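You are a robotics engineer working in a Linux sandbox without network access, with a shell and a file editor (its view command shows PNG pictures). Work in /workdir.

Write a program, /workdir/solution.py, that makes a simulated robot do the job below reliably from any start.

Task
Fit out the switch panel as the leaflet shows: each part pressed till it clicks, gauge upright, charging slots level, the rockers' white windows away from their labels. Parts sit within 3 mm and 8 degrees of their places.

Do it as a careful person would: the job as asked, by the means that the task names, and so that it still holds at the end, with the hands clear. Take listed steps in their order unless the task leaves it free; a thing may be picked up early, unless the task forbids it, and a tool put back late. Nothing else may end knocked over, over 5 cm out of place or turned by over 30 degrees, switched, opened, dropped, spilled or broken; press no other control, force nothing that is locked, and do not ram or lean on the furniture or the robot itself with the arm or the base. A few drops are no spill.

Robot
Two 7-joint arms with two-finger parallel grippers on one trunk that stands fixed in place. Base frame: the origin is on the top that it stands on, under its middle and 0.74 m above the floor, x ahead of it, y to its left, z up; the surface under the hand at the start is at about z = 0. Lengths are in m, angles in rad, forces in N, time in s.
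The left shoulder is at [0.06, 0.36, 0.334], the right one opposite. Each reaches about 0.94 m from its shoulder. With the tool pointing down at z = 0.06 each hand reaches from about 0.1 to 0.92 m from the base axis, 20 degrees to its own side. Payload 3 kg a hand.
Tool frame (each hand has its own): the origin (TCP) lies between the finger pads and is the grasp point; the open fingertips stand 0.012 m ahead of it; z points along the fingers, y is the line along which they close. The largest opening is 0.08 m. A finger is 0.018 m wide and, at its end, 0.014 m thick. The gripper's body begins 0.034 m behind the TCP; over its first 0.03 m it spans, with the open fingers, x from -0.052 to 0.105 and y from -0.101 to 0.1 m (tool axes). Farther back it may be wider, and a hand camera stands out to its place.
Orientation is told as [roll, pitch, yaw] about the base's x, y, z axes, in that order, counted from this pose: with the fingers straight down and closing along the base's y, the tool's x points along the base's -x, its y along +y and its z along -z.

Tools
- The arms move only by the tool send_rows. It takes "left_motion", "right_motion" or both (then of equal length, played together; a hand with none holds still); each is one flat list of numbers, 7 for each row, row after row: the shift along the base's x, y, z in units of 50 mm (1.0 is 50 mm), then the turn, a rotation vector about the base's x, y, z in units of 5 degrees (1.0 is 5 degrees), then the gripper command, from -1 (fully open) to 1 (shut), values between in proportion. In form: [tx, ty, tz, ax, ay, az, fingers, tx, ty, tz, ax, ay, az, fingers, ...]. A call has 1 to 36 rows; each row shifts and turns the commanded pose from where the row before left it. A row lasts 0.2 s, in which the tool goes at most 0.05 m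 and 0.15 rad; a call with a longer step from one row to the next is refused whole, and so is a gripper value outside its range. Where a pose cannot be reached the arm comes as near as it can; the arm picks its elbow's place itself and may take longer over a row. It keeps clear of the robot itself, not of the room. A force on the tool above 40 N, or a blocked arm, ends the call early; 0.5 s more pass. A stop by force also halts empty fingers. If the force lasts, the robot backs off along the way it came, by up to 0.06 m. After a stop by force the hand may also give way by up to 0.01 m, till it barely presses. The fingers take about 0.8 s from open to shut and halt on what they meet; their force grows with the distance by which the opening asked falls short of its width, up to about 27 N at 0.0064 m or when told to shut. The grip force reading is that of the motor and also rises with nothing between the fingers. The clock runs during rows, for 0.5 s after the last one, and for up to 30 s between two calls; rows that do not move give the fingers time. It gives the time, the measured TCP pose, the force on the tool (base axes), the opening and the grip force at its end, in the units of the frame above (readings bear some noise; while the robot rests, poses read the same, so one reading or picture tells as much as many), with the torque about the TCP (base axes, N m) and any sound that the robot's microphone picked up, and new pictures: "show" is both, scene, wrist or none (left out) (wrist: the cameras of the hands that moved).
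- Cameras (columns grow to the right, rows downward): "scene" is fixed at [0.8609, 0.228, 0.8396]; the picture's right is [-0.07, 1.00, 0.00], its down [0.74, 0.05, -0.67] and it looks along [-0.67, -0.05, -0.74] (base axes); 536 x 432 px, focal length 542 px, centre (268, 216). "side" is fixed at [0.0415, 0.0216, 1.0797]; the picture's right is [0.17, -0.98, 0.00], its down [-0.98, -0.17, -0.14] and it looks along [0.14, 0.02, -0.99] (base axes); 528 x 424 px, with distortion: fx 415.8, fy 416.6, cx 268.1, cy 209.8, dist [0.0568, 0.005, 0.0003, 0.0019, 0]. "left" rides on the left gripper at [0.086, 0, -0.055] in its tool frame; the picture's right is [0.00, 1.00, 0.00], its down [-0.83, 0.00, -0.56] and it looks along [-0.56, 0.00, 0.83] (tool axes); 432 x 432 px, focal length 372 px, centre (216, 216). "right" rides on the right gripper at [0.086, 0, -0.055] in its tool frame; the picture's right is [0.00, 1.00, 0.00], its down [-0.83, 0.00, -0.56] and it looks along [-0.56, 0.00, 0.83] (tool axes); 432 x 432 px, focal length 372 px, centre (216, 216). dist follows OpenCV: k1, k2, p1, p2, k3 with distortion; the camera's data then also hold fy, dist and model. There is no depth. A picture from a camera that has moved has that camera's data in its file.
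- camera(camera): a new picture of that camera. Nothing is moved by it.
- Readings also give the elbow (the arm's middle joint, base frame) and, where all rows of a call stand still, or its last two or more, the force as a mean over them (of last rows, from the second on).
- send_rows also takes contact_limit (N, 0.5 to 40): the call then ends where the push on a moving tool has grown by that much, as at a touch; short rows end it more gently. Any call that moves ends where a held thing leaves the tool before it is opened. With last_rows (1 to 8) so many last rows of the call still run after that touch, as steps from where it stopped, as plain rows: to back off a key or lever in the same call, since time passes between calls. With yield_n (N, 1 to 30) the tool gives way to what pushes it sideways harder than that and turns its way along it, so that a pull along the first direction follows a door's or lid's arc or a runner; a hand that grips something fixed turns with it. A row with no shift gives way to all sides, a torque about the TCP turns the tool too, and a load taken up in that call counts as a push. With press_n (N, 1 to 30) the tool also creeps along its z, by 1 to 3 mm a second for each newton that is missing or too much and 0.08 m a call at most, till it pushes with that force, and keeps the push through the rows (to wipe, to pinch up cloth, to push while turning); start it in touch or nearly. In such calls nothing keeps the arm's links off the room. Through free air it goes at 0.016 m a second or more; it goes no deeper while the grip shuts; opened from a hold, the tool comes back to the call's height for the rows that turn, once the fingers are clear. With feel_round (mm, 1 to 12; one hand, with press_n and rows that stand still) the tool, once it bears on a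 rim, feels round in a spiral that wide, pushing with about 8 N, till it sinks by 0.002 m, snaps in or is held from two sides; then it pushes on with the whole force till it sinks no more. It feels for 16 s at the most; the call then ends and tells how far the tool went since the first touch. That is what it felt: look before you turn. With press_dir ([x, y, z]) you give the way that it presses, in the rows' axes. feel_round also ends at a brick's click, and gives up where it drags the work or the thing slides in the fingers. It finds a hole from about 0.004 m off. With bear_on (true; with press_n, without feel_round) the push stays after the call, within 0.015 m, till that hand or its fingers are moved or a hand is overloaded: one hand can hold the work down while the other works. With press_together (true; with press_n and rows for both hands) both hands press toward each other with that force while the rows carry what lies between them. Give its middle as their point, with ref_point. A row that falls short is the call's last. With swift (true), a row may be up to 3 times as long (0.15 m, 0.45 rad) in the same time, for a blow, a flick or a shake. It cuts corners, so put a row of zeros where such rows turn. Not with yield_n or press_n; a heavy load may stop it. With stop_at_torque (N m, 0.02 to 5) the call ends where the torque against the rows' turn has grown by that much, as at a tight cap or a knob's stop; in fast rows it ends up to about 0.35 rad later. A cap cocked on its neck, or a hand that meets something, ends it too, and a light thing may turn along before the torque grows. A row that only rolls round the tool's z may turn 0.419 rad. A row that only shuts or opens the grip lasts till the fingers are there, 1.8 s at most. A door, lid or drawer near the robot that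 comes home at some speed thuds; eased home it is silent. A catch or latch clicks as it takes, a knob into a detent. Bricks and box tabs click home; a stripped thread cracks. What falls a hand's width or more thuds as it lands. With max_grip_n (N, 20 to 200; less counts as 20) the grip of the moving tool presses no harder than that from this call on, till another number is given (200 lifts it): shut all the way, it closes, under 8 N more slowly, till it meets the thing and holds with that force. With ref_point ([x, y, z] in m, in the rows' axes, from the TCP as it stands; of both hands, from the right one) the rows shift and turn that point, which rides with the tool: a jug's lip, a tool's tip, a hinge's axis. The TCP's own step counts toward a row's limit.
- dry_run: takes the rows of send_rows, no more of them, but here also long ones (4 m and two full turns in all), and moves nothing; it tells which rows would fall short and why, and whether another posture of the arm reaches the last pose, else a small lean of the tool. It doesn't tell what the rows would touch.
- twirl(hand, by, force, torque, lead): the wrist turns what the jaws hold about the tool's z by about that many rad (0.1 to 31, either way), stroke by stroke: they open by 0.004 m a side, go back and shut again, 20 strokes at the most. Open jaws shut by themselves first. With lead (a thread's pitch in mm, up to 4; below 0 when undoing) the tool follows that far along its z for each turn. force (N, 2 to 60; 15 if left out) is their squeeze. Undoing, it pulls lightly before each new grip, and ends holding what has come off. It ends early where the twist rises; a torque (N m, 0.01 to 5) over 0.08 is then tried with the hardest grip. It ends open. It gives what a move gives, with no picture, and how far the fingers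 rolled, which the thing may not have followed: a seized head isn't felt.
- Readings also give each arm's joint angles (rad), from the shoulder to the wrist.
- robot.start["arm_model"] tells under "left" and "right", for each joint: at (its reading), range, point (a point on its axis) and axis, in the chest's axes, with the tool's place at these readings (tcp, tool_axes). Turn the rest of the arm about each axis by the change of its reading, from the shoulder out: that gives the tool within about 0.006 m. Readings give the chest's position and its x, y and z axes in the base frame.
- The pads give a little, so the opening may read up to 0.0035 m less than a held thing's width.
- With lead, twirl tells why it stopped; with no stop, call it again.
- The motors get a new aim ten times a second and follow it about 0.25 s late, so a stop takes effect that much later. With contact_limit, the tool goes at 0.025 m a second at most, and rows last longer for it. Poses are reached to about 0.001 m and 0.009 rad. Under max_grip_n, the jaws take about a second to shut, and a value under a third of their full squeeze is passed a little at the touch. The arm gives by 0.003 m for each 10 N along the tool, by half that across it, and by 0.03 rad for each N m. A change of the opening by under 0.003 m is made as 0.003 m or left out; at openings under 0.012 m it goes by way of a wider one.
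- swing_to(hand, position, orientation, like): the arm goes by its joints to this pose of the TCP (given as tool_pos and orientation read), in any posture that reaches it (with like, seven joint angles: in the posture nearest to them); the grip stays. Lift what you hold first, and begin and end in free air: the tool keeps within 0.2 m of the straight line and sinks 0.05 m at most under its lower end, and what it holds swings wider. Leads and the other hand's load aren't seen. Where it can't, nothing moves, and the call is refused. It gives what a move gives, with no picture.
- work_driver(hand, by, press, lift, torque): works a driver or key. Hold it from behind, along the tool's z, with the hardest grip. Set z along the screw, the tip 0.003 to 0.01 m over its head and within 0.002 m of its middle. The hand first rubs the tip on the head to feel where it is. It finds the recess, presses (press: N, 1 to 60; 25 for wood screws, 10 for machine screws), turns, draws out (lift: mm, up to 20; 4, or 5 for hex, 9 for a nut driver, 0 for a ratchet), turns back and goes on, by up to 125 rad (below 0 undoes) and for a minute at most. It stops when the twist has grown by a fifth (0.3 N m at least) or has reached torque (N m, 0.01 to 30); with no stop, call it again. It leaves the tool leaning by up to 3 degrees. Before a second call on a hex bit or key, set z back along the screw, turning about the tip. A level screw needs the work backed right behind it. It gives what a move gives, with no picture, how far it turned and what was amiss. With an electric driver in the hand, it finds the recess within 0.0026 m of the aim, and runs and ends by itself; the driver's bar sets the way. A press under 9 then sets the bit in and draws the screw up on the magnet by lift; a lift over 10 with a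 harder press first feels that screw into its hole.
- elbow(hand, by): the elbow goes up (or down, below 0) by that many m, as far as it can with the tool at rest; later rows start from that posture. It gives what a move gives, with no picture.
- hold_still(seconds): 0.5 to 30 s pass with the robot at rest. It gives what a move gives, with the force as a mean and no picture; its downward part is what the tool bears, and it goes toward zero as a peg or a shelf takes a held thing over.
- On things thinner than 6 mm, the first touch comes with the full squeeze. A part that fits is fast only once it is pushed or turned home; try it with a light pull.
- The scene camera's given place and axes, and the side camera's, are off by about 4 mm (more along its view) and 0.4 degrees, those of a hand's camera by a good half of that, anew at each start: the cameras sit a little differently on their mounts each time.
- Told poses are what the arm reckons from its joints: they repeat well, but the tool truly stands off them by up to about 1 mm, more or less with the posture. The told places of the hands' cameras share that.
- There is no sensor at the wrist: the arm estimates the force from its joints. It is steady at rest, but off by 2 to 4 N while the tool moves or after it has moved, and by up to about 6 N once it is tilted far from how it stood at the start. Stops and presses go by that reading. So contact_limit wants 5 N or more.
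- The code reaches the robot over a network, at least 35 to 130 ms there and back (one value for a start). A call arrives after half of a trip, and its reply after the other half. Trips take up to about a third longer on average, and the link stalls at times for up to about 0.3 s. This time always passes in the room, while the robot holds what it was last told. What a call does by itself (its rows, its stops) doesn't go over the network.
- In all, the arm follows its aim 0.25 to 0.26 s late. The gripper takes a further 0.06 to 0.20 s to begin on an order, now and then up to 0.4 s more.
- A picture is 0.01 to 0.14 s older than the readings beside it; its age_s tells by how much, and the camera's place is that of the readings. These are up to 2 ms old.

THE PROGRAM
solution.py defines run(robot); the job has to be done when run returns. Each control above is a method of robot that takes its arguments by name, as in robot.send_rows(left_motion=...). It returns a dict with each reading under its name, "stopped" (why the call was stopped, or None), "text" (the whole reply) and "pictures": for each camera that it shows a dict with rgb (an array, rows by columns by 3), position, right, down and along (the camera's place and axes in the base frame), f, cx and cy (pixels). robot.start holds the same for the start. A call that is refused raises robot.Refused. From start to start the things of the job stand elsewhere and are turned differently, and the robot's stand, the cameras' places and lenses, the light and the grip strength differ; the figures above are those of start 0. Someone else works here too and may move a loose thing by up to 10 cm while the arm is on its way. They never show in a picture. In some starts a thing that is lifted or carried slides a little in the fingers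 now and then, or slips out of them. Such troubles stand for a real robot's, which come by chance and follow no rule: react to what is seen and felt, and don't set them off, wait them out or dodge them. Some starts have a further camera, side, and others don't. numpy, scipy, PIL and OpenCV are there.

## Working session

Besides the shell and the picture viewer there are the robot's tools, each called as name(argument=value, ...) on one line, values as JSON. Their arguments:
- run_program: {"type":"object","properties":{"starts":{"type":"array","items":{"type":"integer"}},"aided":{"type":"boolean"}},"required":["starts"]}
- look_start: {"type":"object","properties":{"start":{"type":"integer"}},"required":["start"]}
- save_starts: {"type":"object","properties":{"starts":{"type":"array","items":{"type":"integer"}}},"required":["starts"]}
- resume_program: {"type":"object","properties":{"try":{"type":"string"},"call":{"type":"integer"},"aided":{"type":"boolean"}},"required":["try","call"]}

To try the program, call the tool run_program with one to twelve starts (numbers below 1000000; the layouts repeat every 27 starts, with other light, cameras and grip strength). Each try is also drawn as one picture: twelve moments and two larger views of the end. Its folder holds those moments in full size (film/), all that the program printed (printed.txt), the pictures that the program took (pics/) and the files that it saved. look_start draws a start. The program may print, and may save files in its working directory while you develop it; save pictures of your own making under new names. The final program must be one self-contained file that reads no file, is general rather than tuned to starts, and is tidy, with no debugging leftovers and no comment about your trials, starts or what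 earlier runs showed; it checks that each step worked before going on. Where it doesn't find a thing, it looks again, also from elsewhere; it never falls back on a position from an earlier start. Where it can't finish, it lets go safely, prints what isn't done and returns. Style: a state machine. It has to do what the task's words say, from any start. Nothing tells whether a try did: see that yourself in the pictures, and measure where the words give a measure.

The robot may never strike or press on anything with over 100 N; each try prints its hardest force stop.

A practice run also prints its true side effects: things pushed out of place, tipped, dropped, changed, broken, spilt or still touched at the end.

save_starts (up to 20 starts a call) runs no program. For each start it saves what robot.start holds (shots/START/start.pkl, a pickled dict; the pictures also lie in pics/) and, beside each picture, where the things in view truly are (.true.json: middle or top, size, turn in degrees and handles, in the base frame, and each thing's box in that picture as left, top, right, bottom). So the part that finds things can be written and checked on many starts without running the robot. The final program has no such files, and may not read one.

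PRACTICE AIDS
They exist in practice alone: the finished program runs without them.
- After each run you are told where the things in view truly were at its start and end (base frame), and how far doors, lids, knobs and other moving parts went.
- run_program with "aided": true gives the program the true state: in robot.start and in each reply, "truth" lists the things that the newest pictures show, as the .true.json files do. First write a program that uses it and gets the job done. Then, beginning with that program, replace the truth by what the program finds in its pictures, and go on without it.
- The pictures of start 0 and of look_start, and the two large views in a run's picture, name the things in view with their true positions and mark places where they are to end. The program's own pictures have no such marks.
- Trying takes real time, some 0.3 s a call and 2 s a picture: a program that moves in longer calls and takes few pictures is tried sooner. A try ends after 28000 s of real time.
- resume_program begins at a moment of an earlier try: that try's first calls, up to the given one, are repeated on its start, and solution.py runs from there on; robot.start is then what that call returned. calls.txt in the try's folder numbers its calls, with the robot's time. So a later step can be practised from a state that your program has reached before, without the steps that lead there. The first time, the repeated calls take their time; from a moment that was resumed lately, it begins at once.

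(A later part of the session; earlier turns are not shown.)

```bash
cd /workdir && cat src/b2_parts.py src/c_arm.py
```

```text
# ==================================================================================== the hand

CAMERA_MOUNT = shift(0.086, 0, -0.055) @ turn("y", -34.25 * DEG) @ turn("z", 90 * DEG)
TIP = 12 * MM  # how far the fingertips stand ahead of the tool's origin
WIDEST = 80 * MM


def hand_boxes(opening):
    """Low and high corners of the hand's boxes in the tool frame; the last four are the fingers."""
    half = opening / 2 / MM
    boxes = [[(-32, -102, -126), (32, 102, -34)], [(-52, -25, -75), (-30, 25, -34)],
             [(65, -22, -85), (108, 22, -34)], [(30, -22, -126), (80, 22, -60)]]
    for wide, thick, back, front in [(10.5, 27, -34, -8), (9, 15, -8, 12)]:
        boxes += [[(-wide, half, back), (wide, half + thick, front)], [(-wide, -half - thick, back), (wide, -half, front)]]
    return MM * np.array(boxes)


@functools.lru_cache(None)
def hand_points(opening_mm):
    """Points on the hand's body and on its fingers, in the tool frame."""
    clouds = []
    for (low, high), spacing in zip(hand_boxes(opening_mm * MM), [12 * MM] * 4 + [5 * MM] * 4):
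        grid = np.stack(np.meshgrid(*[np.linspace(a, b, 2 + int((b - a) / spacing)) for a, b in zip(low, high)]), -1).reshape(-1, 3)
        clouds.append(grid[((grid == low) | (grid == high)).any(1)])
    return np.vstack(clouds[:4]), np.vstack(clouds[4:])


@functools.lru_cache(None)
def hand_solids(opening_mm):
    return [Solid(None, [(z, *(high - low)[:2] / 2) for z in (low[2], high[2])], (low + high)[:2] / 2)
            for low, high in hand_boxes(opening_mm * MM) / MM]


def hand_gap(points, opening):
    """The least distance of points, given in the tool frame, from the hand."""
    low, high = hand_boxes(opening).transpose(1, 0, 2)[:, :, None]
    return np.linalg.norm(np.maximum(np.maximum(low - points, points - high), 0), axis=2).min()


# ======================================================================== the panel and its parts

HUES = {"red": 0, "blue": 121, "teal": 178, "green": -144, "yellow": -78, "wood": -53}  # in degrees, of the tints
PAINTS = ["black", "grey", "white", *HUES]
PANEL_TOP = 51 * MM
ROCKER_COLOURS = ["red", "green", "blue", "yellow"]
ROCKER_COLUMNS = [-84, -28, 28, 84]
ROCKER_ROW, LABEL_ROW, ROUND_ROW = -28, -63, 36

# The panel's frame: origin in the middle of its top, x along it, y from the labels to the round holes.
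PANEL = Shape(
    Solid("wood", [(-51, 130, 75), (0, 130, 75)]),
    Solid("black", [(0.05, 24.1)], (-86, ROUND_ROW)), Solid("black", [(0.05, 14.1)], (-15, ROUND_ROW)),
    Solid("black", [(0.05, 12.6)], (40, ROUND_ROW)), Solid("black", [(0.05, 12.1, 12.1)], (96, ROUND_ROW)),
    *[Solid("black", [(0.05, 10.6, 18.6)], (x, ROCKER_ROW)) for x in ROCKER_COLUMNS],
    *[Solid(None, [(0.05, 21.75, 7.2)], (x, LABEL_ROW)) for x in ROCKER_COLUMNS], spacing=2.5 * MM)


@dataclass(eq=False)
class Grasp:
    tool: np.ndarray  # the tool's pose in the part's frame
    width: float
    by_head: bool  # fit for putting the part into its seat
    cost: float


@dataclass(eq=False)
class Part:
    """A part's frame has z along its axis and its origin on the face that comes to rest on the seat."""
    name: str
    paint: str  # the paint by which it is spotted
    shape: Shape
    head: tuple  # where it is held for seating, in mm: the fingertips' height, then radius or half x and half y
    body: tuple  # where else it is held: the lower end's height, then the same
    seat: np.ndarray = None  # its place in the panel's frame
    turns: tuple = (0,)  # the turns in degrees about its axis by which it may be seated
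    depth: float = None  # how far it travels into its seat
    marks: tuple = None  # what tells its turn: 1 for light or -1 for dark marks, the face's height and strokes, in mm
    pose: np.ndarray = None  # where it rests; None while it is held or lost
    marks_read: bool = False
    seated: bool = False

    @property
    def round(self):
        return len(self.body) == 2

    def rests(self):
        """The poses in which it can lie on the bench, but for place and heading."""
        tilts = np.arange(0, 360, 0.5) * DEG
        rests = []
        for roll in (0,) if self.body[1] == self.body[-1] else (0, 90 * DEG):
            poses = turn("y", tilts) @ turn("z", roll) @ shift(*-self.shape.cloud.mean(0))
            heights = -carry(poses, self.shape.corners)[..., 2].min(1)
            steady = np.flatnonzero(heights == ndimage.minimum_filter1d(heights, 61, mode="wrap"))
            for index in steady[tilts[steady] <= np.pi]:
                if roll == 0 or 0 < tilts[index] < np.pi:
                    rests.append(shift(z=heights[index]) @ poses[index])
        return rests

    def grasps(self):
        """The ways to hold it: by the head from above, across the body and, if flat enough, end to end."""
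        grasps = []
        low, high = self.shape.corners[:, 2].min(), self.shape.corners[:, 2].max()
        for roll in range(0, 360, 15 if self.round else 90):
            about = turn("z", roll * DEG)
            head_width, body_width = (2 * MM * (zone[1] if roll % 180 else zone[-1]) for zone in (self.head, self.body))
            for pitch in (0, -12, 12, -24, 24, -45, 45):
                height = self.head[0] * MM + TIP * np.cos(pitch * DEG) + 9 * MM * abs(np.sin(pitch * DEG))
                tool = about @ shift(z=height) @ turn("y", pitch * DEG) @ DOWN
                grasps.append(Grasp(tool, head_width, abs(pitch) < 30, abs(pitch) / 12 + 20 * head_width))
            for pitch, flip, skew in itertools.product((90, 110, 70, 130, 50, 155, 180), (0, np.pi), (0,) if self.round else (0, -14, 14)):
                tool = about @ shift(z=(self.body[0] + 7.5) * MM) @ turn("z", skew * DEG) @ turn("y", pitch * DEG) @ shift(z=5 * MM)
                slant = abs(skew * DEG)
                width = body_width * np.cos(slant) + 18 * MM * np.sin(slant)
                grasps.append(Grasp(tool @ DOWN @ turn("z", flip), width, False, abs(pitch - 90) / 40 + abs(skew) / 7))
            if self.name.endswith("rocker"):
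                for pitch, flip in itertools.product((0, -20, 20, -40, 40), (0, np.pi)):
                    tool = about @ shift(z=(low + high) / 2) @ turn("y", np.pi / 2) @ turn("x", pitch * DEG) @ shift(z=6 * MM)
                    grasps.append(Grasp(tool @ DOWN @ turn("z", flip + np.pi / 2), high - low, False, 2 + abs(pitch) / 40))
        return [grasp for grasp in grasps if hand_gap(carry(inverse(grasp.tool), self.shape.cloud), grasp.width + 3 * MM) > 0.3 * MM]


def stem(paint, length, *half):
    """The piece of a part that goes through the panel."""
    return Solid(paint, [(-length, *np.subtract(half, 2)), (2 - length, *half), (0, *half)])


def leaflet_parts():
    """The parts in the leaflet's order. The rockers get their seats when the labels have been read."""
    any_turn = tuple(range(0, 360, 15))
    ticks = [21 * np.array([np.cos(angle), np.sin(angle)] * 2) for angle in np.linspace(-45, 225, 21) * DEG]
    needle, figures = (2, 2, -14, -14), [(-2, 9, -2, 14), (2, 9, 2, 14), (7.5, -9, 7.5, -5), (12, -9, 12, -5), (-8, -13, 8, -13)]
    parts = [
        Part("gauge", "white", Shape(stem("black", 28, 24), Solid("grey", [(0, 28), (9, 28), (11, 26.3)]), Solid("white", [(11.05, 24.4)])),
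             (1.5, 28), (-28, 24), shift(-86 * MM, ROUND_ROW * MM), depth=28 * MM, marks=(-1, 11, [needle, *ticks, *figures])),
        Part("charging outlet", "teal", Shape(stem("black", 30, 14), Solid("teal", [(0, 18), (9.4, 18), (11.3, 16.5)])),
             (1.5, 18), (-30, 14), shift(-15 * MM, ROUND_ROW * MM), (0, 180), 30 * MM, (1, 11.3, [(-6, y, 6, y) for y in (-4.7, 4.7)])),
        Part("power outlet", "white", Shape(stem("grey", 30.3, 12.6), Solid("white", [(0, 16.6), (10.1, 16.6), (11.2, 15.5)]), Solid(None, [(11.25, 10.5)])),
             (1.5, 16.6), (-30.3, 12.6), shift(40 * MM, ROUND_ROW * MM), any_turn, 30.3 * MM),
        Part("dimmer", "black", Shape(stem("black", 22.4, 12.1, 12.1), Solid("grey", [(0, 17, 17), (8.7, 17, 17)]), Solid("grey", [(8.7, 2.9), (21.5, 2.9)])),
             (1.2, 17, 17), (-22.4, 12.1, 12.1), shift(96 * MM, ROUND_ROW * MM), (0, 90, 180, 270), 22.4 * MM),
        Part("knob", "black", Shape(Solid("black", [(0, 12.9), (17.9, 12.9), (20, 11.3)])),
             (7, 12.9), (-8, 12.9), shift(96 * MM, ROUND_ROW * MM, 9.5 * MM), any_turn, 12 * MM)]
    for colour in ROCKER_COLOURS:
        shape = Shape(stem("black", 26.7, 10.55, 18.7), Solid("black", [(0, 12.9, 22), (3.6, 12.9, 22)]),
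                      Solid(colour, [(3.6, 9.7, 18.3), (13.2, 9.7, 18.3), (14.2, 8.7, 17.3)]))
        parts.append(Part(colour + " rocker", colour, shape, (4.8, 9.7, 18.3), (-26.7, 10.55, 18.7), depth=26.7 * MM,
                          marks=(1, 14.2, [(-5, y, 5, y) for y in (9, 11, 13)])))
    return parts


# ================================================================================== kinematics

# The arm stretched straight up, from its shoulder: each joint's axis and a point on it.
JOINT_AXES = "zyzyzyz"
ELBOW, WRIST, TCP = np.array([[0.0825, 0, 0.316], [0, 0, 0.700], [-0.088, 0, 0.907]])
JOINT_POINTS = np.array([[0, 0, 0], [0, 0, 0], [0, 0, 0], ELBOW, WRIST, WRIST, TCP])
# The links in that posture as capsules: link, both ends, radius.
LINK_CAPSULES = [
    (1, (0, 0, -0.19), (0, -0.03, -0.05), 0.065), (1, (0, -0.07, 0), (0, 0, 0), 0.065),
    (2, (0, 0.07, 0), (0, 0, 0), 0.065), (2, (0, 0.03, 0.06), (0, 0, 0.19), 0.065),
    (3, (0, 0, 0.19), (0.06, 0.04, 0.29), 0.062), (3, (0.0825, 0.055, 0.316), ELBOW, 0.06),
    (4, (0.0825, -0.055, 0.316), ELBOW, 0.06), (4, (0.06, -0.04, 0.34), (0, 0, 0.42), 0.062),
    (5, (0, 0, 0.42), (0, 0.01, 0.50), 0.062), (5, (0, 0.06, 0.53), (0, 0.09, 0.64), 0.04),
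    (5, (0, 0.075, 0.70), WRIST, 0.055), (6, WRIST, (-0.088, 0, 0.70), 0.05),
    (6, (-0.088, 0, 0.685), (-0.088, 0, 0.75), 0.048), (7, (-0.088, 0, 0.77), (-0.088, 0, 0.79), 0.048)]
# The hand as capsules in the tool frame, for coarse checks.
HAND_CAPSULES = [
    ((0, -0.075, -0.068), (0, 0.075, -0.068), 0.042), ((-0.03, 0, -0.057), (-0.03, 0, -0.057), 0.034),
    ((0.03, 0, -0.10), (0.087, 0, -0.058), 0.03), ((0, -0.045, -0.008), (0, 0.045, -0.008), 0.024)]


def capsule_balls(a, b, radius):
    a, b = np.array(a, float), np.array(b, float)
    count = 1 + int(np.ceil(np.linalg.norm(b - a) / (0.8 * radius)))
    return [(*(a + share * (b - a)), radius) for share in np.linspace(0, 1, count)]


# The pole between the arms as balls, less the gap that the robot keeps from itself.
STAND = np.array([(0, 0, 0.02, 0.045), (0.035, 0, 0.1, 0.025), (-0.04, 0, 0.1, 0.03), *capsule_balls((0, 0, 0.05), (-0.13, 0, 0.65), 0.02)])
ROBOT_FEET = [((0.05, 0.36), 0.125), ((0.05, -0.36), 0.125), ((-0.02, 0), 0.095)]  # where the robot hides the bench


class Chain:
    """One arm's kinematics and shape. Joint angles q are in the robot's own signs."""

    def __init__(self, model, chest):
        self.shoulder = carry(chest, np.array(model["point"][0]))
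        self.limits = np.array(model["range"])
        self.signs = np.array([np.sign(model["axis"][0][2]) if axis == "z" else 1.0 for axis in JOINT_AXES])
        balls = [(link, *ball) for link, *capsule in LINK_CAPSULES for ball in capsule_balls(*capsule)]
        balls += [(8, *ball) for capsule in HAND_CAPSULES for ball in capsule_balls(*capsule)]
        balls = np.array(balls)
        self.ball_links, self.ball_centres, self.ball_radii = balls[:, 0].astype(int), balls[:, 1:4], balls[:, 4]
        self.foot = np.array([(self.shoulder[0] - 0.01, self.shoulder[1], z, radius) for z, radius in [(0, 0.085), (0.06, 0.08), (0.12, 0.065)]])

    def frames(self, q):
        """For postures (n, 7), the poses (n, 9, 4, 4) of the foot, the seven links and the tool."""
        angles = np.atleast_2d(q) * self.signs
        frames = [np.broadcast_to(shift(*self.shoulder), (len(angles), 4, 4))]
        for axis, point, angle in zip(JOINT_AXES, JOINT_POINTS, angles.T):
            frames.append(frames[-1] @ (shift(*point) @ turn(axis, angle) @ shift(*-point)))
        frames.append(frames[-1] @ shift(*TCP))
        return np.stack(frames, 1)

    def tool(self, q):
        return self.frames(q)[0, 8]

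    def balls(self, q):
        frames = self.frames(q)[:, self.ball_links]
        return np.einsum("nbij,bj->nbi", frames[..., :3, :3], self.ball_centres) + frames[..., :3, 3]

    def body(self, q, hand=True):
        """The whole arm in one posture, as rows of centre and radius."""
        return np.vstack([self.foot, np.column_stack([self.balls(q)[0], self.ball_radii])[(self.ball_links < 8) | hand]])

    def slack(self, q):
        """How far the nearest joint is from its limit."""
        return np.minimum(q - self.limits[:, 0], self.limits[:, 1] - q).min(-1)

    def postures(self, T, slack=0.08):
        """Postures that put the tool at T, solved in closed form for a fan of last-joint angles."""
        a7 = np.tile(np.linspace(*self.limits[6], 72) * self.signs[6], 2)
        R6 = (T @ turn("z", -a7))[:, :3, :3]
        reach = T[:3, 3] - R6 @ (TCP - WRIST) - self.shoulder
        upper, fore = ELBOW, WRIST - ELBOW
        cosine = ((reach ** 2).sum(1) - upper @ upper - fore @ fore) / (2 * np.linalg.norm(upper) * np.linalg.norm(fore))
        a4 = np.arctan2(upper[0], upper[2]) - np.arctan2(fore[0], fore[2]) + np.arccos(np.clip(cosine, -1, 1))
        in4 = turn("y", -a4)[:, :3, :3] @ upper + fore
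        in6 = np.einsum("nji,nj->ni", R6, reach)
        ratio = in4[:, 2] / np.hypot(in6[:, 0], in6[:, 2])
        a6 = np.repeat([1, -1], len(a7) // 2) * np.arccos(np.clip(ratio, -1, 1)) - np.arctan2(in6[:, 0], in6[:, 2])
        in5 = np.einsum("nij,nj->ni", turn("y", a6)[:, :3, :3], in6)
        a5 = np.arctan2(0, in4[:, 0]) - np.arctan2(in5[:, 1], in5[:, 0])
        R3 = R6 @ (turn("y", -a6) @ turn("z", -a5) @ turn("y", -a4))[:, :3, :3]
        a1, a2, a3 = np.arctan2(R3[:, 1, 2], R3[:, 0, 2]), np.arccos(np.clip(R3[:, 2, 2], -1, 1)), np.arctan2(R3[:, 2, 1], -R3[:, 2, 0])
        solved = (abs(cosine) < 1) & (abs(ratio) < 1)
        angles = np.vstack([np.column_stack([a1, a2, a3, a4, a5, a6, a7])[solved],
                            np.column_stack([a1 + np.pi, -a2, a3 + np.pi, a4, a5, a6, a7])[solved]])
        middle = self.limits.mean(1)
        q = middle + wrap(angles * self.signs - middle)
        return q[self.slack(q) > slack]

    def follow(self, q, T):
        """Bring postures (n, 7) to a nearby tool pose by the least joint motion; also tells which arrived."""
        q = np.array(np.atleast_2d(q))
        axes = np.array([np.eye(3)["xyz".index(axis)] for axis in JOINT_AXES]) * self.signs[:, None]
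        for _ in range(25):
            frames = self.frames(q)
            links, tool = frames[:, 1:8], frames[:, 8]
            spin = Rotation.from_matrix(T[:3, :3] @ tool[:, :3, :3].transpose(0, 2, 1)).as_rotvec()
            error = np.hstack([T[:3, 3] - tool[:, :3, 3], 0.3 * spin])
            size = np.linalg.norm(error, axis=1)
            if size.max() < 2e-4:
                break
            along = np.einsum("nkij,kj->nki", links[..., :3, :3], axes)
            lever = tool[:, None, :3, 3] - np.einsum("nkij,kj->nki", links[..., :3, :3], JOINT_POINTS) - links[..., :3, 3]
            J = np.concatenate([np.cross(along, lever), 0.3 * along], 2)
            error *= np.minimum(1, 0.03 / (size + 1e-9))[:, None]
            q += (J @ np.linalg.solve(J.transpose(0, 2, 1) @ J + 1e-5 * np.eye(6), error[..., None]))[..., 0]
        return q, size < 5e-4
```

```bash
cd /workdir && cat src/d_view.py src/e_motion.py
```

```text
# ==================================================================================== pictures

def sample(image, uv, border=cv2.BORDER_REPLICATE):
    """The image's values at pixel places of any shape (..., 2)."""
    flat = uv.reshape(-1, 2).astype(np.float32)
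    grid = np.resize(flat, (-(-len(flat) // 1024), 1024, 2))
    values = cv2.remap(image, grid, None, cv2.INTER_LINEAR, borderMode=border)
    return values.reshape(grid.size // 2, -1)[:len(flat)].reshape(uv.shape[:-1] + image.shape[2:])


def ramp(values, zero, one):
    return np.clip((values - zero) / (one - zero), 0, 1)


def tints(rgb):
    """Log red over green, log blue over green and log brightness."""
    logs = np.log(cv2.GaussianBlur(rgb, (0, 0), 1.0) + 2)
    return np.dstack([logs[..., 0] - logs[..., 1], logs[..., 2] - logs[..., 1], logs.mean(2)])


class Camera:
    """What is learned about one hand's camera: how it truly sits and how it renders the bench."""

    def __init__(self):
        self.mount = np.eye(4)
        self.bench_tint = None

    def learn_bench(self, views):
        """The bench has the commonest tint in pictures taken from high up."""
        values = np.vstack([tints(view.rgb)[::3, ::3].reshape(-1, 3) for view in views])
        counts, *bins = np.histogram2d(values[:, 0], values[:, 1], 200, [[-0.5, 0.5]] * 2)
        peak = np.unravel_index(ndimage.gaussian_filter(counts, 1.5).argmax(), counts.shape)
        near = np.hypot(values[:, 0] - bins[0][peak[0]], values[:, 1] - bins[1][peak[1]]) < 0.025
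        self.bench_tint = np.median(values[near], 0)


class View:
    """A picture from a hand's camera, and the robot's body as it stood then."""

    def __init__(self, picture, camera, opening, robot_balls=np.zeros((0, 4))):
        self.camera, self.opening, self.robot_balls = camera, opening, robot_balls
        self.focal = np.array([picture["f"], picture.get("fy", picture["f"])])
        self.centre = np.array([picture["cx"], picture["cy"]]) - 0.5
        self.rgb = picture["rgb"].astype(np.float32)
        if picture.get("dist") is not None:
            K = np.array([[self.focal[0], 0, self.centre[0]], [0, self.focal[1], self.centre[1]], [0, 0, 1]])
            self.rgb = cv2.undistort(self.rgb, K, np.array(picture["dist"], float))
        axes = np.column_stack([picture["right"], picture["down"], picture["along"]])
        self.told = pose(picture["position"], Rotation.from_matrix(axes).as_matrix())
        self.tool = self.told @ inverse(CAMERA_MOUNT)
        self.size = np.array(self.rgb.shape[1::-1])
        self.smooth = cv2.GaussianBlur(self.rgb, (0, 0), 0.7)

    @property
    def pose(self):
        return self.told @ self.camera.mount

    def pixels(self, points):
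        """Pixel places of points given in the camera's frame."""
        return points[..., :2] / np.maximum(points[..., 2:], 1e-3) * self.focal + self.centre

    def project(self, points):
        return self.pixels(carry(inverse(self.pose), points))

    def shows(self, uv, border=4):
        return ((uv > border) & (uv < self.size - 1 - border)).all(-1)

    def silhouette(self, clouds):
        """A mask of the convex outlines of clouds given in the base frame."""
        mask = np.zeros(self.size[::-1], np.uint8)
        for cloud in clouds:
            cv2.fillConvexPoly(mask, cv2.convexHull(self.project(cloud).clip(-3000, 3000).round().astype(np.int32)), 1)
        return mask

    def unblocked(self):
        """1 where the robot does not hide the bench."""
        fingers = [carry(self.tool, np.array(list(itertools.product(*zip(low - MM, high + MM))))) for low, high in hand_boxes(self.opening)[4:]]
        blocked = self.silhouette(fingers) > 0
        rays = unit(np.dstack([(np.indices(self.size).T - self.centre) / self.focal, np.ones(self.size[::-1])]))[::2, ::2]
        centres = carry(inverse(self.pose), self.robot_balls[:, :3])
        distances = np.linalg.norm(centres, axis=1)
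        cosines = np.sqrt(np.maximum(1 - (self.robot_balls[:, 3] / distances) ** 2, 0))
        behind = (rays @ unit(centres).T > cosines).any(2)
        return 1 - (blocked | (cv2.resize(behind.astype(np.uint8), self.size.tolist()) > 0)).astype(np.float32)

    def blocks(self, points):
        """Which points, given in the camera's frame, the robot may hide."""
        return sample(self.unblocked, self.pixels(points)) < 0.9

    def screen(self, things=()):
        """A test for which points, given in the camera's frame, lie behind the fingers or behind things (solids, pose)."""
        things = [(hand_solids(round(self.opening / MM))[4:], self.tool), *things]
        placed = [(solid, inverse(T) @ self.pose) for solids, T in things for solid in solids]
        return lambda points: np.any([solid.hides(carry(C, points), C[:3, 3]) for solid, C in placed], 0)

    def tints(self):
        """Each pixel's tint relative to the bench in this picture's light."""
        values = tints(self.rgb) - self.camera.bench_tint
        bench = (np.hypot(values[..., 0], values[..., 1]) < 0.025) & (abs(values[..., 2]) < 0.7)
        values[..., 2] -= np.median(np.r_[values[bench, 2], np.zeros(3000)])
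        return values

    def paints(self):
        """For each of the PAINTS, how well each pixel agrees with it, from 0 to 100."""
        red, blue, light = np.moveaxis(self.tints, 2, 0)
        strength, hue = np.hypot(red - 0.04, blue), np.arctan2(blue, red - 0.04)
        coloured = ramp(strength, 0.08, 0.2)
        other = 1 - ramp(np.hypot(red, blue), 0.04, 0.02) * ramp(light, -0.9, -0.6) * ramp(light, 0.35, 0.2)
        shares = [other * ramp(light, -0.3, -0.7), other * (1 - coloured) * ramp(light, -1.1, -0.7), other * (1 - coloured) * ramp(light, -0.2, 0.2)]
        shares += [coloured * ramp(abs(wrap(hue - angle * DEG)), 22 * DEG, 10 * DEG) for angle in HUES.values()]
        return (100 * np.array(shares)).astype(np.uint8)

    def paint(self, name):
        return self.paints[PAINTS.index(name)] / np.float32(100)

    def grain(self):
        """The direction of the edges near each pixel, as a complex number of twice their angle."""
        slope = (cv2.Sobel(self.smooth, -1, 1, 0) + 1j * cv2.Sobel(self.smooth, -1, 0, 1)) / 8
        return ndimage.gaussian_filter(-(slope ** 2).sum(2) / ((abs(slope) ** 2).sum(2) + 80), 1.2)

    def bare_bench(self):
        """255 where the picture surely shows nothing but the bench."""
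        light = cv2.morphologyEx(self.tints[..., 2], cv2.MORPH_CLOSE, np.ones((5, 5)))
        even = np.hypot(cv2.Sobel(light, -1, 1, 0), cv2.Sobel(light, -1, 0, 1)) < 0.3
        bench = (np.hypot(self.tints[..., 0], self.tints[..., 1]) < 0.03) & (light > -0.9) & (light < 0.45)
        bench = cv2.morphologyEx(bench.astype(np.uint8), cv2.MORPH_CLOSE, np.ones((3, 3))) * even * self.unblocked.astype(np.uint8)
        _, labels, stats, _ = cv2.connectedComponentsWithStats(cv2.erode(bench, np.ones((3, 3)), borderValue=0), connectivity=4)
        return np.uint8(255) * ((stats[:, cv2.CC_STAT_AREA] > 400)[labels] & (labels > 0))

    def on_map(self, image, height):
        """An image of this view laid out on the map's cells at a height."""
        K = np.array([[self.focal[0], 0, self.centre[0]], [0, self.focal[1], self.centre[1]], [0, 0, 1]])
        cell_to_point = np.array([[0, CELL, MAP_CORNER[0] + CELL / 2], [CELL, 0, MAP_CORNER[1] + CELL / 2], [0, 0, height], [0, 0, 1]])
        H = K @ inverse(self.pose)[:3] @ cell_to_point
        laid = cv2.warpPerspective(image, H, MAP_SHAPE[::-1], flags=cv2.INTER_LINEAR | cv2.WARP_INVERSE_MAP)
        laid[H[2, 0] * np.arange(MAP_SHAPE[1]) + H[2, 1] * np.arange(MAP_SHAPE[0])[:, None] + H[2, 2] < 0] = 0
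        return laid

    def edge_points(self, shape, C, hidden):
        """A shape's visible edge points, their pixels and their normals; C is its pose in the camera."""
        points, directions = shape.outline(inverse(C)[:3, 3])
        uv = self.pixels(carry(C, points))
        along = self.pixels(carry(C, points + MM * directions)) - uv
        normals = unit(along)[:, ::-1] * [1, -1]
        lengths = np.linalg.norm(along, axis=1)
        keep = self.shows(uv) & (lengths > 0.3 * np.median(lengths))
        keep &= ~hidden(carry(C, points))
        return points[keep], uv[keep], normals[keep]

    def nearest_edges(self, uv, normals, reach):
        """How far along its normal the picture's edge lies from each pixel place, and how strong it is."""
        steps = np.arange(-reach - 1, reach + 1.01, 0.5)
        across = normals[:, ::-1] * [1, -1]
        places = uv[:, None, None] + steps[:, None, None] * normals[:, None, None] + np.array([-1, 0, 1])[:, None] * across[:, None, None]
        profile = sample(self.smooth, places).mean(2)
        slope = np.linalg.norm(profile[:, 2:] - profile[:, :-2], axis=2)
        before, middle, after = slope[:, :-2], slope[:, 1:-1], slope[:, 2:]
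        peaks = np.where((middle >= before) & (middle > after), middle, 0)
        best = (np.sqrt(peaks) * np.exp(-0.5 * (steps[2:-2] / reach) ** 2)).argmax(1)
        before, middle, after, strength = (values[np.arange(len(uv)), best] for values in (before, middle, after, peaks))
        between_steps = np.clip(0.5 * (before - after) / np.minimum(before - 2 * middle + after, -1e-6), -0.5, 0.5)
        return steps[2:-2][best] + 0.5 * between_steps, strength


@dataclass
class Sighting:
    """A shape in a view. `place` turns the unknowns of a fit into the shape's pose in the camera's frame."""
    view: View
    shape: Shape
    place: object
    hidden: object = lambda points: np.zeros(len(points), bool)


def refine(sightings, sigmas, reaches=(4, 3, 2, 2, 1.5), start=None):
    """Fit the unknowns (expected: 0, give or take sigmas) so that the shapes' edges lie on the pictures' edges.

    Gives the unknowns and, for each sighting, the share of its edge points that found their edge.
    """
    sigmas = np.asarray(sigmas, float)
    x = np.zeros(len(sigmas)) if start is None else np.array(start, float)
    shares = np.zeros(len(sightings))
    for reach in reaches:
        rows, misses, weights, owners = [], [], [], []
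        for index, s in enumerate(sightings):
            C = s.place(x)
            points, uv, normals = s.view.edge_points(s.shape, C, s.hidden)
            if len(points) < 8:
                continue
            miss, strength = s.view.nearest_edges(uv, normals, reach)
            moved = np.array([s.place(x + 1e-5 * change) for change in np.eye(len(x))])
            rows.append(((s.view.pixels(carry(moved, points)) - uv) * normals).sum(2).T / 1e-5)
            misses.append(miss)
            weights.append(strength ** 2 / (strength ** 2 + 8.0 ** 2) * min(1, 120 / len(points)))
            owners.append(np.full(len(points), index))
            shares[index] = np.mean((abs(miss) < 1) & (strength > 3))
        if not rows:
            break
        J, miss, weight = np.vstack(rows), np.concatenate(misses), np.concatenate(weights)
        step = np.zeros(len(x))
        for _ in range(5):
            w = weight / (1 + ((miss - J @ step) / (0.3 * reach)) ** 2) ** 2 / 0.6 ** 2
            step = np.linalg.solve(J.T @ (J * w[:, None]) + np.diag(sigmas ** -2), J.T @ (w * miss) - x / sigmas ** 2)
        x += step
    return x, shares


# ====================================================================================== motion

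class Link:
    """The robot's controls, with its latest readings and the clicks that it has heard."""

    def __init__(self, robot):
        self.robot, self.readings, self.clicks = robot, dict(robot.start), 0

    def call(self, control, **arguments):
        try:
            reply = getattr(self.robot, control)(**arguments)
        except self.robot.Refused as refusal:
            raise Setback(f"{control} was refused: {refusal}") from None
        self.readings.update(reply)
        self.clicks += any(sound in str(reply.get("heard")) for sound in ("snap", "click"))
        return reply


class Arm:
    """One arm: its readings, its commanded pose (aim), what it holds, and its elementary moves."""

    def __init__(self, link, side):
        self.link, self.side, self.camera = link, side, Camera()
        chest = pose(link.readings["chest position"], np.transpose(link.readings["chest axes"]))
        self.chain = Chain(link.readings["arm_model"][side], chest)
        self.aim, self.grip = self.pose, -1.0
        self.part = self.hold = self.grasp = None  # the held part, its pose in the tool frame and how it was taken
        self.way_out = []  # the poses through which it gets back into free air
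        self.other = None
        self.parked = np.array([np.sign(self.chain.shoulder[1]) * self.chain.signs[0] * 1.2, -0.45, 0, 2.1, 0, 1.45, -0.8])

    def reading(self, name):
        return np.array(self.link.readings[f"{self.side}_{name}"])

    @property
    def pose(self):
        return pose(self.reading("tool_pos"), Rotation.from_euler("xyz", self.reading("orientation")).as_matrix() @ DOWN[:3, :3])

    @property
    def q(self):
        return self.reading("joint angles")

    @property
    def opening(self):
        return float(self.reading("width"))

    @property
    def load(self):
        """Points of the held part in the tool frame."""
        return carry(self.hold, self.part.shape.cloud[::3]) if self.part else np.zeros((0, 3))

    def balls(self, hand=True):
        """The arm and its load as rows of centre and radius."""
        load = [(*carry(self.pose @ self.hold, self.part.shape.middle), self.part.shape.radius)] if self.part else []
        return np.vstack([self.chain.body(self.q, hand), *load])

    def call(self, control, **arguments):
        """Use a control that moves; tells why it stopped, if it did. Notices when the held part is gone."""
        stopped = self.link.call(control, **arguments)["stopped"]
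        if self.part and self.opening < 0.4 * self.grasp.width:
            name, self.part, self.aim = self.part.name, None, self.pose
            raise Setback(f"the {name} slipped out of the {self.side} hand")
        return stopped

    def rows(self, goals, pace):
        rows, start = [], self.aim
        for goal in goals:
            move = np.concatenate([goal[:3, 3] - start[:3, 3], Rotation.from_matrix(goal[:3, :3] @ start[:3, :3].T).as_rotvec()])
            count = int(np.ceil(max(np.linalg.norm(move[:3]) / pace, np.linalg.norm(move[3:]) / min(0.14, 8 * pace), 0.5)))
            rows += [[*(move[:3] / count / 0.05), *(move[3:] / count / (5 * DEG)), self.grip]] * count
            start = goal
        return rows

    def send(self, rows, **options):
        """Play rows; tells why they were stopped, if they were."""
        for first in range(0, len(rows), 36):
            motion = np.ravel(rows[first:first + 36]).tolist()
            stopped = self.call("send_rows", **{self.side + "_motion": motion}, **options)
            if stopped:
                return stopped

    def push(self, *goals, pace=0.025, rest=0, **options):
        """Command straight lines through the goals, whatever the tool meets; tells why it stopped, if it did."""
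        stopped = self.send(self.rows(goals, pace) + [[0] * 6 + [self.grip]] * rest, **options)
        self.aim = self.pose if stopped else goals[-1]
        return stopped

    def move(self, *goals, **options):
        """Go through free air along straight lines."""
        stopped = self.push(*goals, **options)
        distance, angle = gap(self.pose, goals[-1])
        if stopped or distance > 4 * MM or angle > 2 * DEG:
            self.aim = self.pose
            raise Setback(f"the {self.side} arm did not arrive: {stopped or 'it fell short'}")

    def rehearse(self, *goals):
        """Have the robot check that it can follow straight lines through the goals."""
        text = self.link.call("dry_run", **{self.side + "_motion": np.ravel(self.rows(goals, 0.03)[:36]).tolist()})["text"]
        if "fall short" in text:
            raise Setback(text)

    def swing(self, q):
        goal = self.chain.tool(q)
        orientation = Rotation.from_matrix(goal[:3, :3] @ DOWN[:3, :3]).as_euler("xyz")
        stopped = self.call("swing_to", hand=self.side, position=goal[:3, 3].tolist(), orientation=orientation.tolist(), like=q.tolist())
        self.aim = goal
        if stopped or gap(self.pose, goal)[0] > 10 * MM:
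            self.aim = self.pose
            raise Setback(f"the {self.side} arm did not finish its swing: {stopped or 'it fell short'}")

    def set_fingers(self, opening):
        self.grip = float(np.clip(1 - 2 * opening / WIDEST, -1, 1))
        self.push(self.aim, rest=1)

    def take(self, part, T, grasp):
        """Shut the fingers on the part at T; where they find another width than its own, open them again."""
        opening = self.opening
        self.set_fingers(0)
        if not -4 * MM < self.opening - grasp.width < 1.5 * MM:
            found = self.opening
            self.set_fingers(opening)
            raise Setback(f"the {self.side} fingers found {found / MM:.0f} mm, not the {part.name}")
        hold = inverse(self.pose) @ T
        self.part, self.grasp, self.hold = part, grasp, shift(y=-hold[1, 3]) @ hold

    def let_go(self, room):
        self.part = None
        self.set_fingers(self.opening + room)

    def travel(self, q, relief):
        for posture in find_route(self, q, relief):
            self.swing(posture)

    def park(self, relief):
        if gap(self.pose, self.chain.tool(self.parked))[0] > 0.02:
            self.travel(self.parked, relief)

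    def enter(self, way, relief):
        """Go to the way's gate and on to its last pose but one."""
        self.travel(way.postures[0], relief)
        self.rehearse(*way.path[1:])
        self.way_out = way.path[-2::-1]
        self.move(*way.path[1:-1])

    def leave(self):
        """Go back into free air."""
        stopped = self.way_out and self.push(*self.way_out)
        if stopped:
            raise Setback(f"the {self.side} arm was stopped on its way out: {stopped}")
        self.way_out = []

    def press(self, clicks):
        """Push down, harder step by step, until more than so many clicks have been heard; then ease off."""
        at_rest = self.reading("contact_force")[2]
        for _ in range(11):
            if self.link.clicks > clicks or self.reading("contact_force")[2] - at_rest > 33:
                break
            if self.push(shift(z=-2.2 * MM) @ self.aim):
                break
        self.push(shift(z=self.pose[2, 3] - self.aim[2, 3]) @ self.aim)

    def view(self):
        picture = self.link.call("camera", camera=self.side)["pictures"][self.side]
        return View(picture, self.camera, self.opening, np.vstack([self.balls(hand=False), self.other.balls()]))
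```

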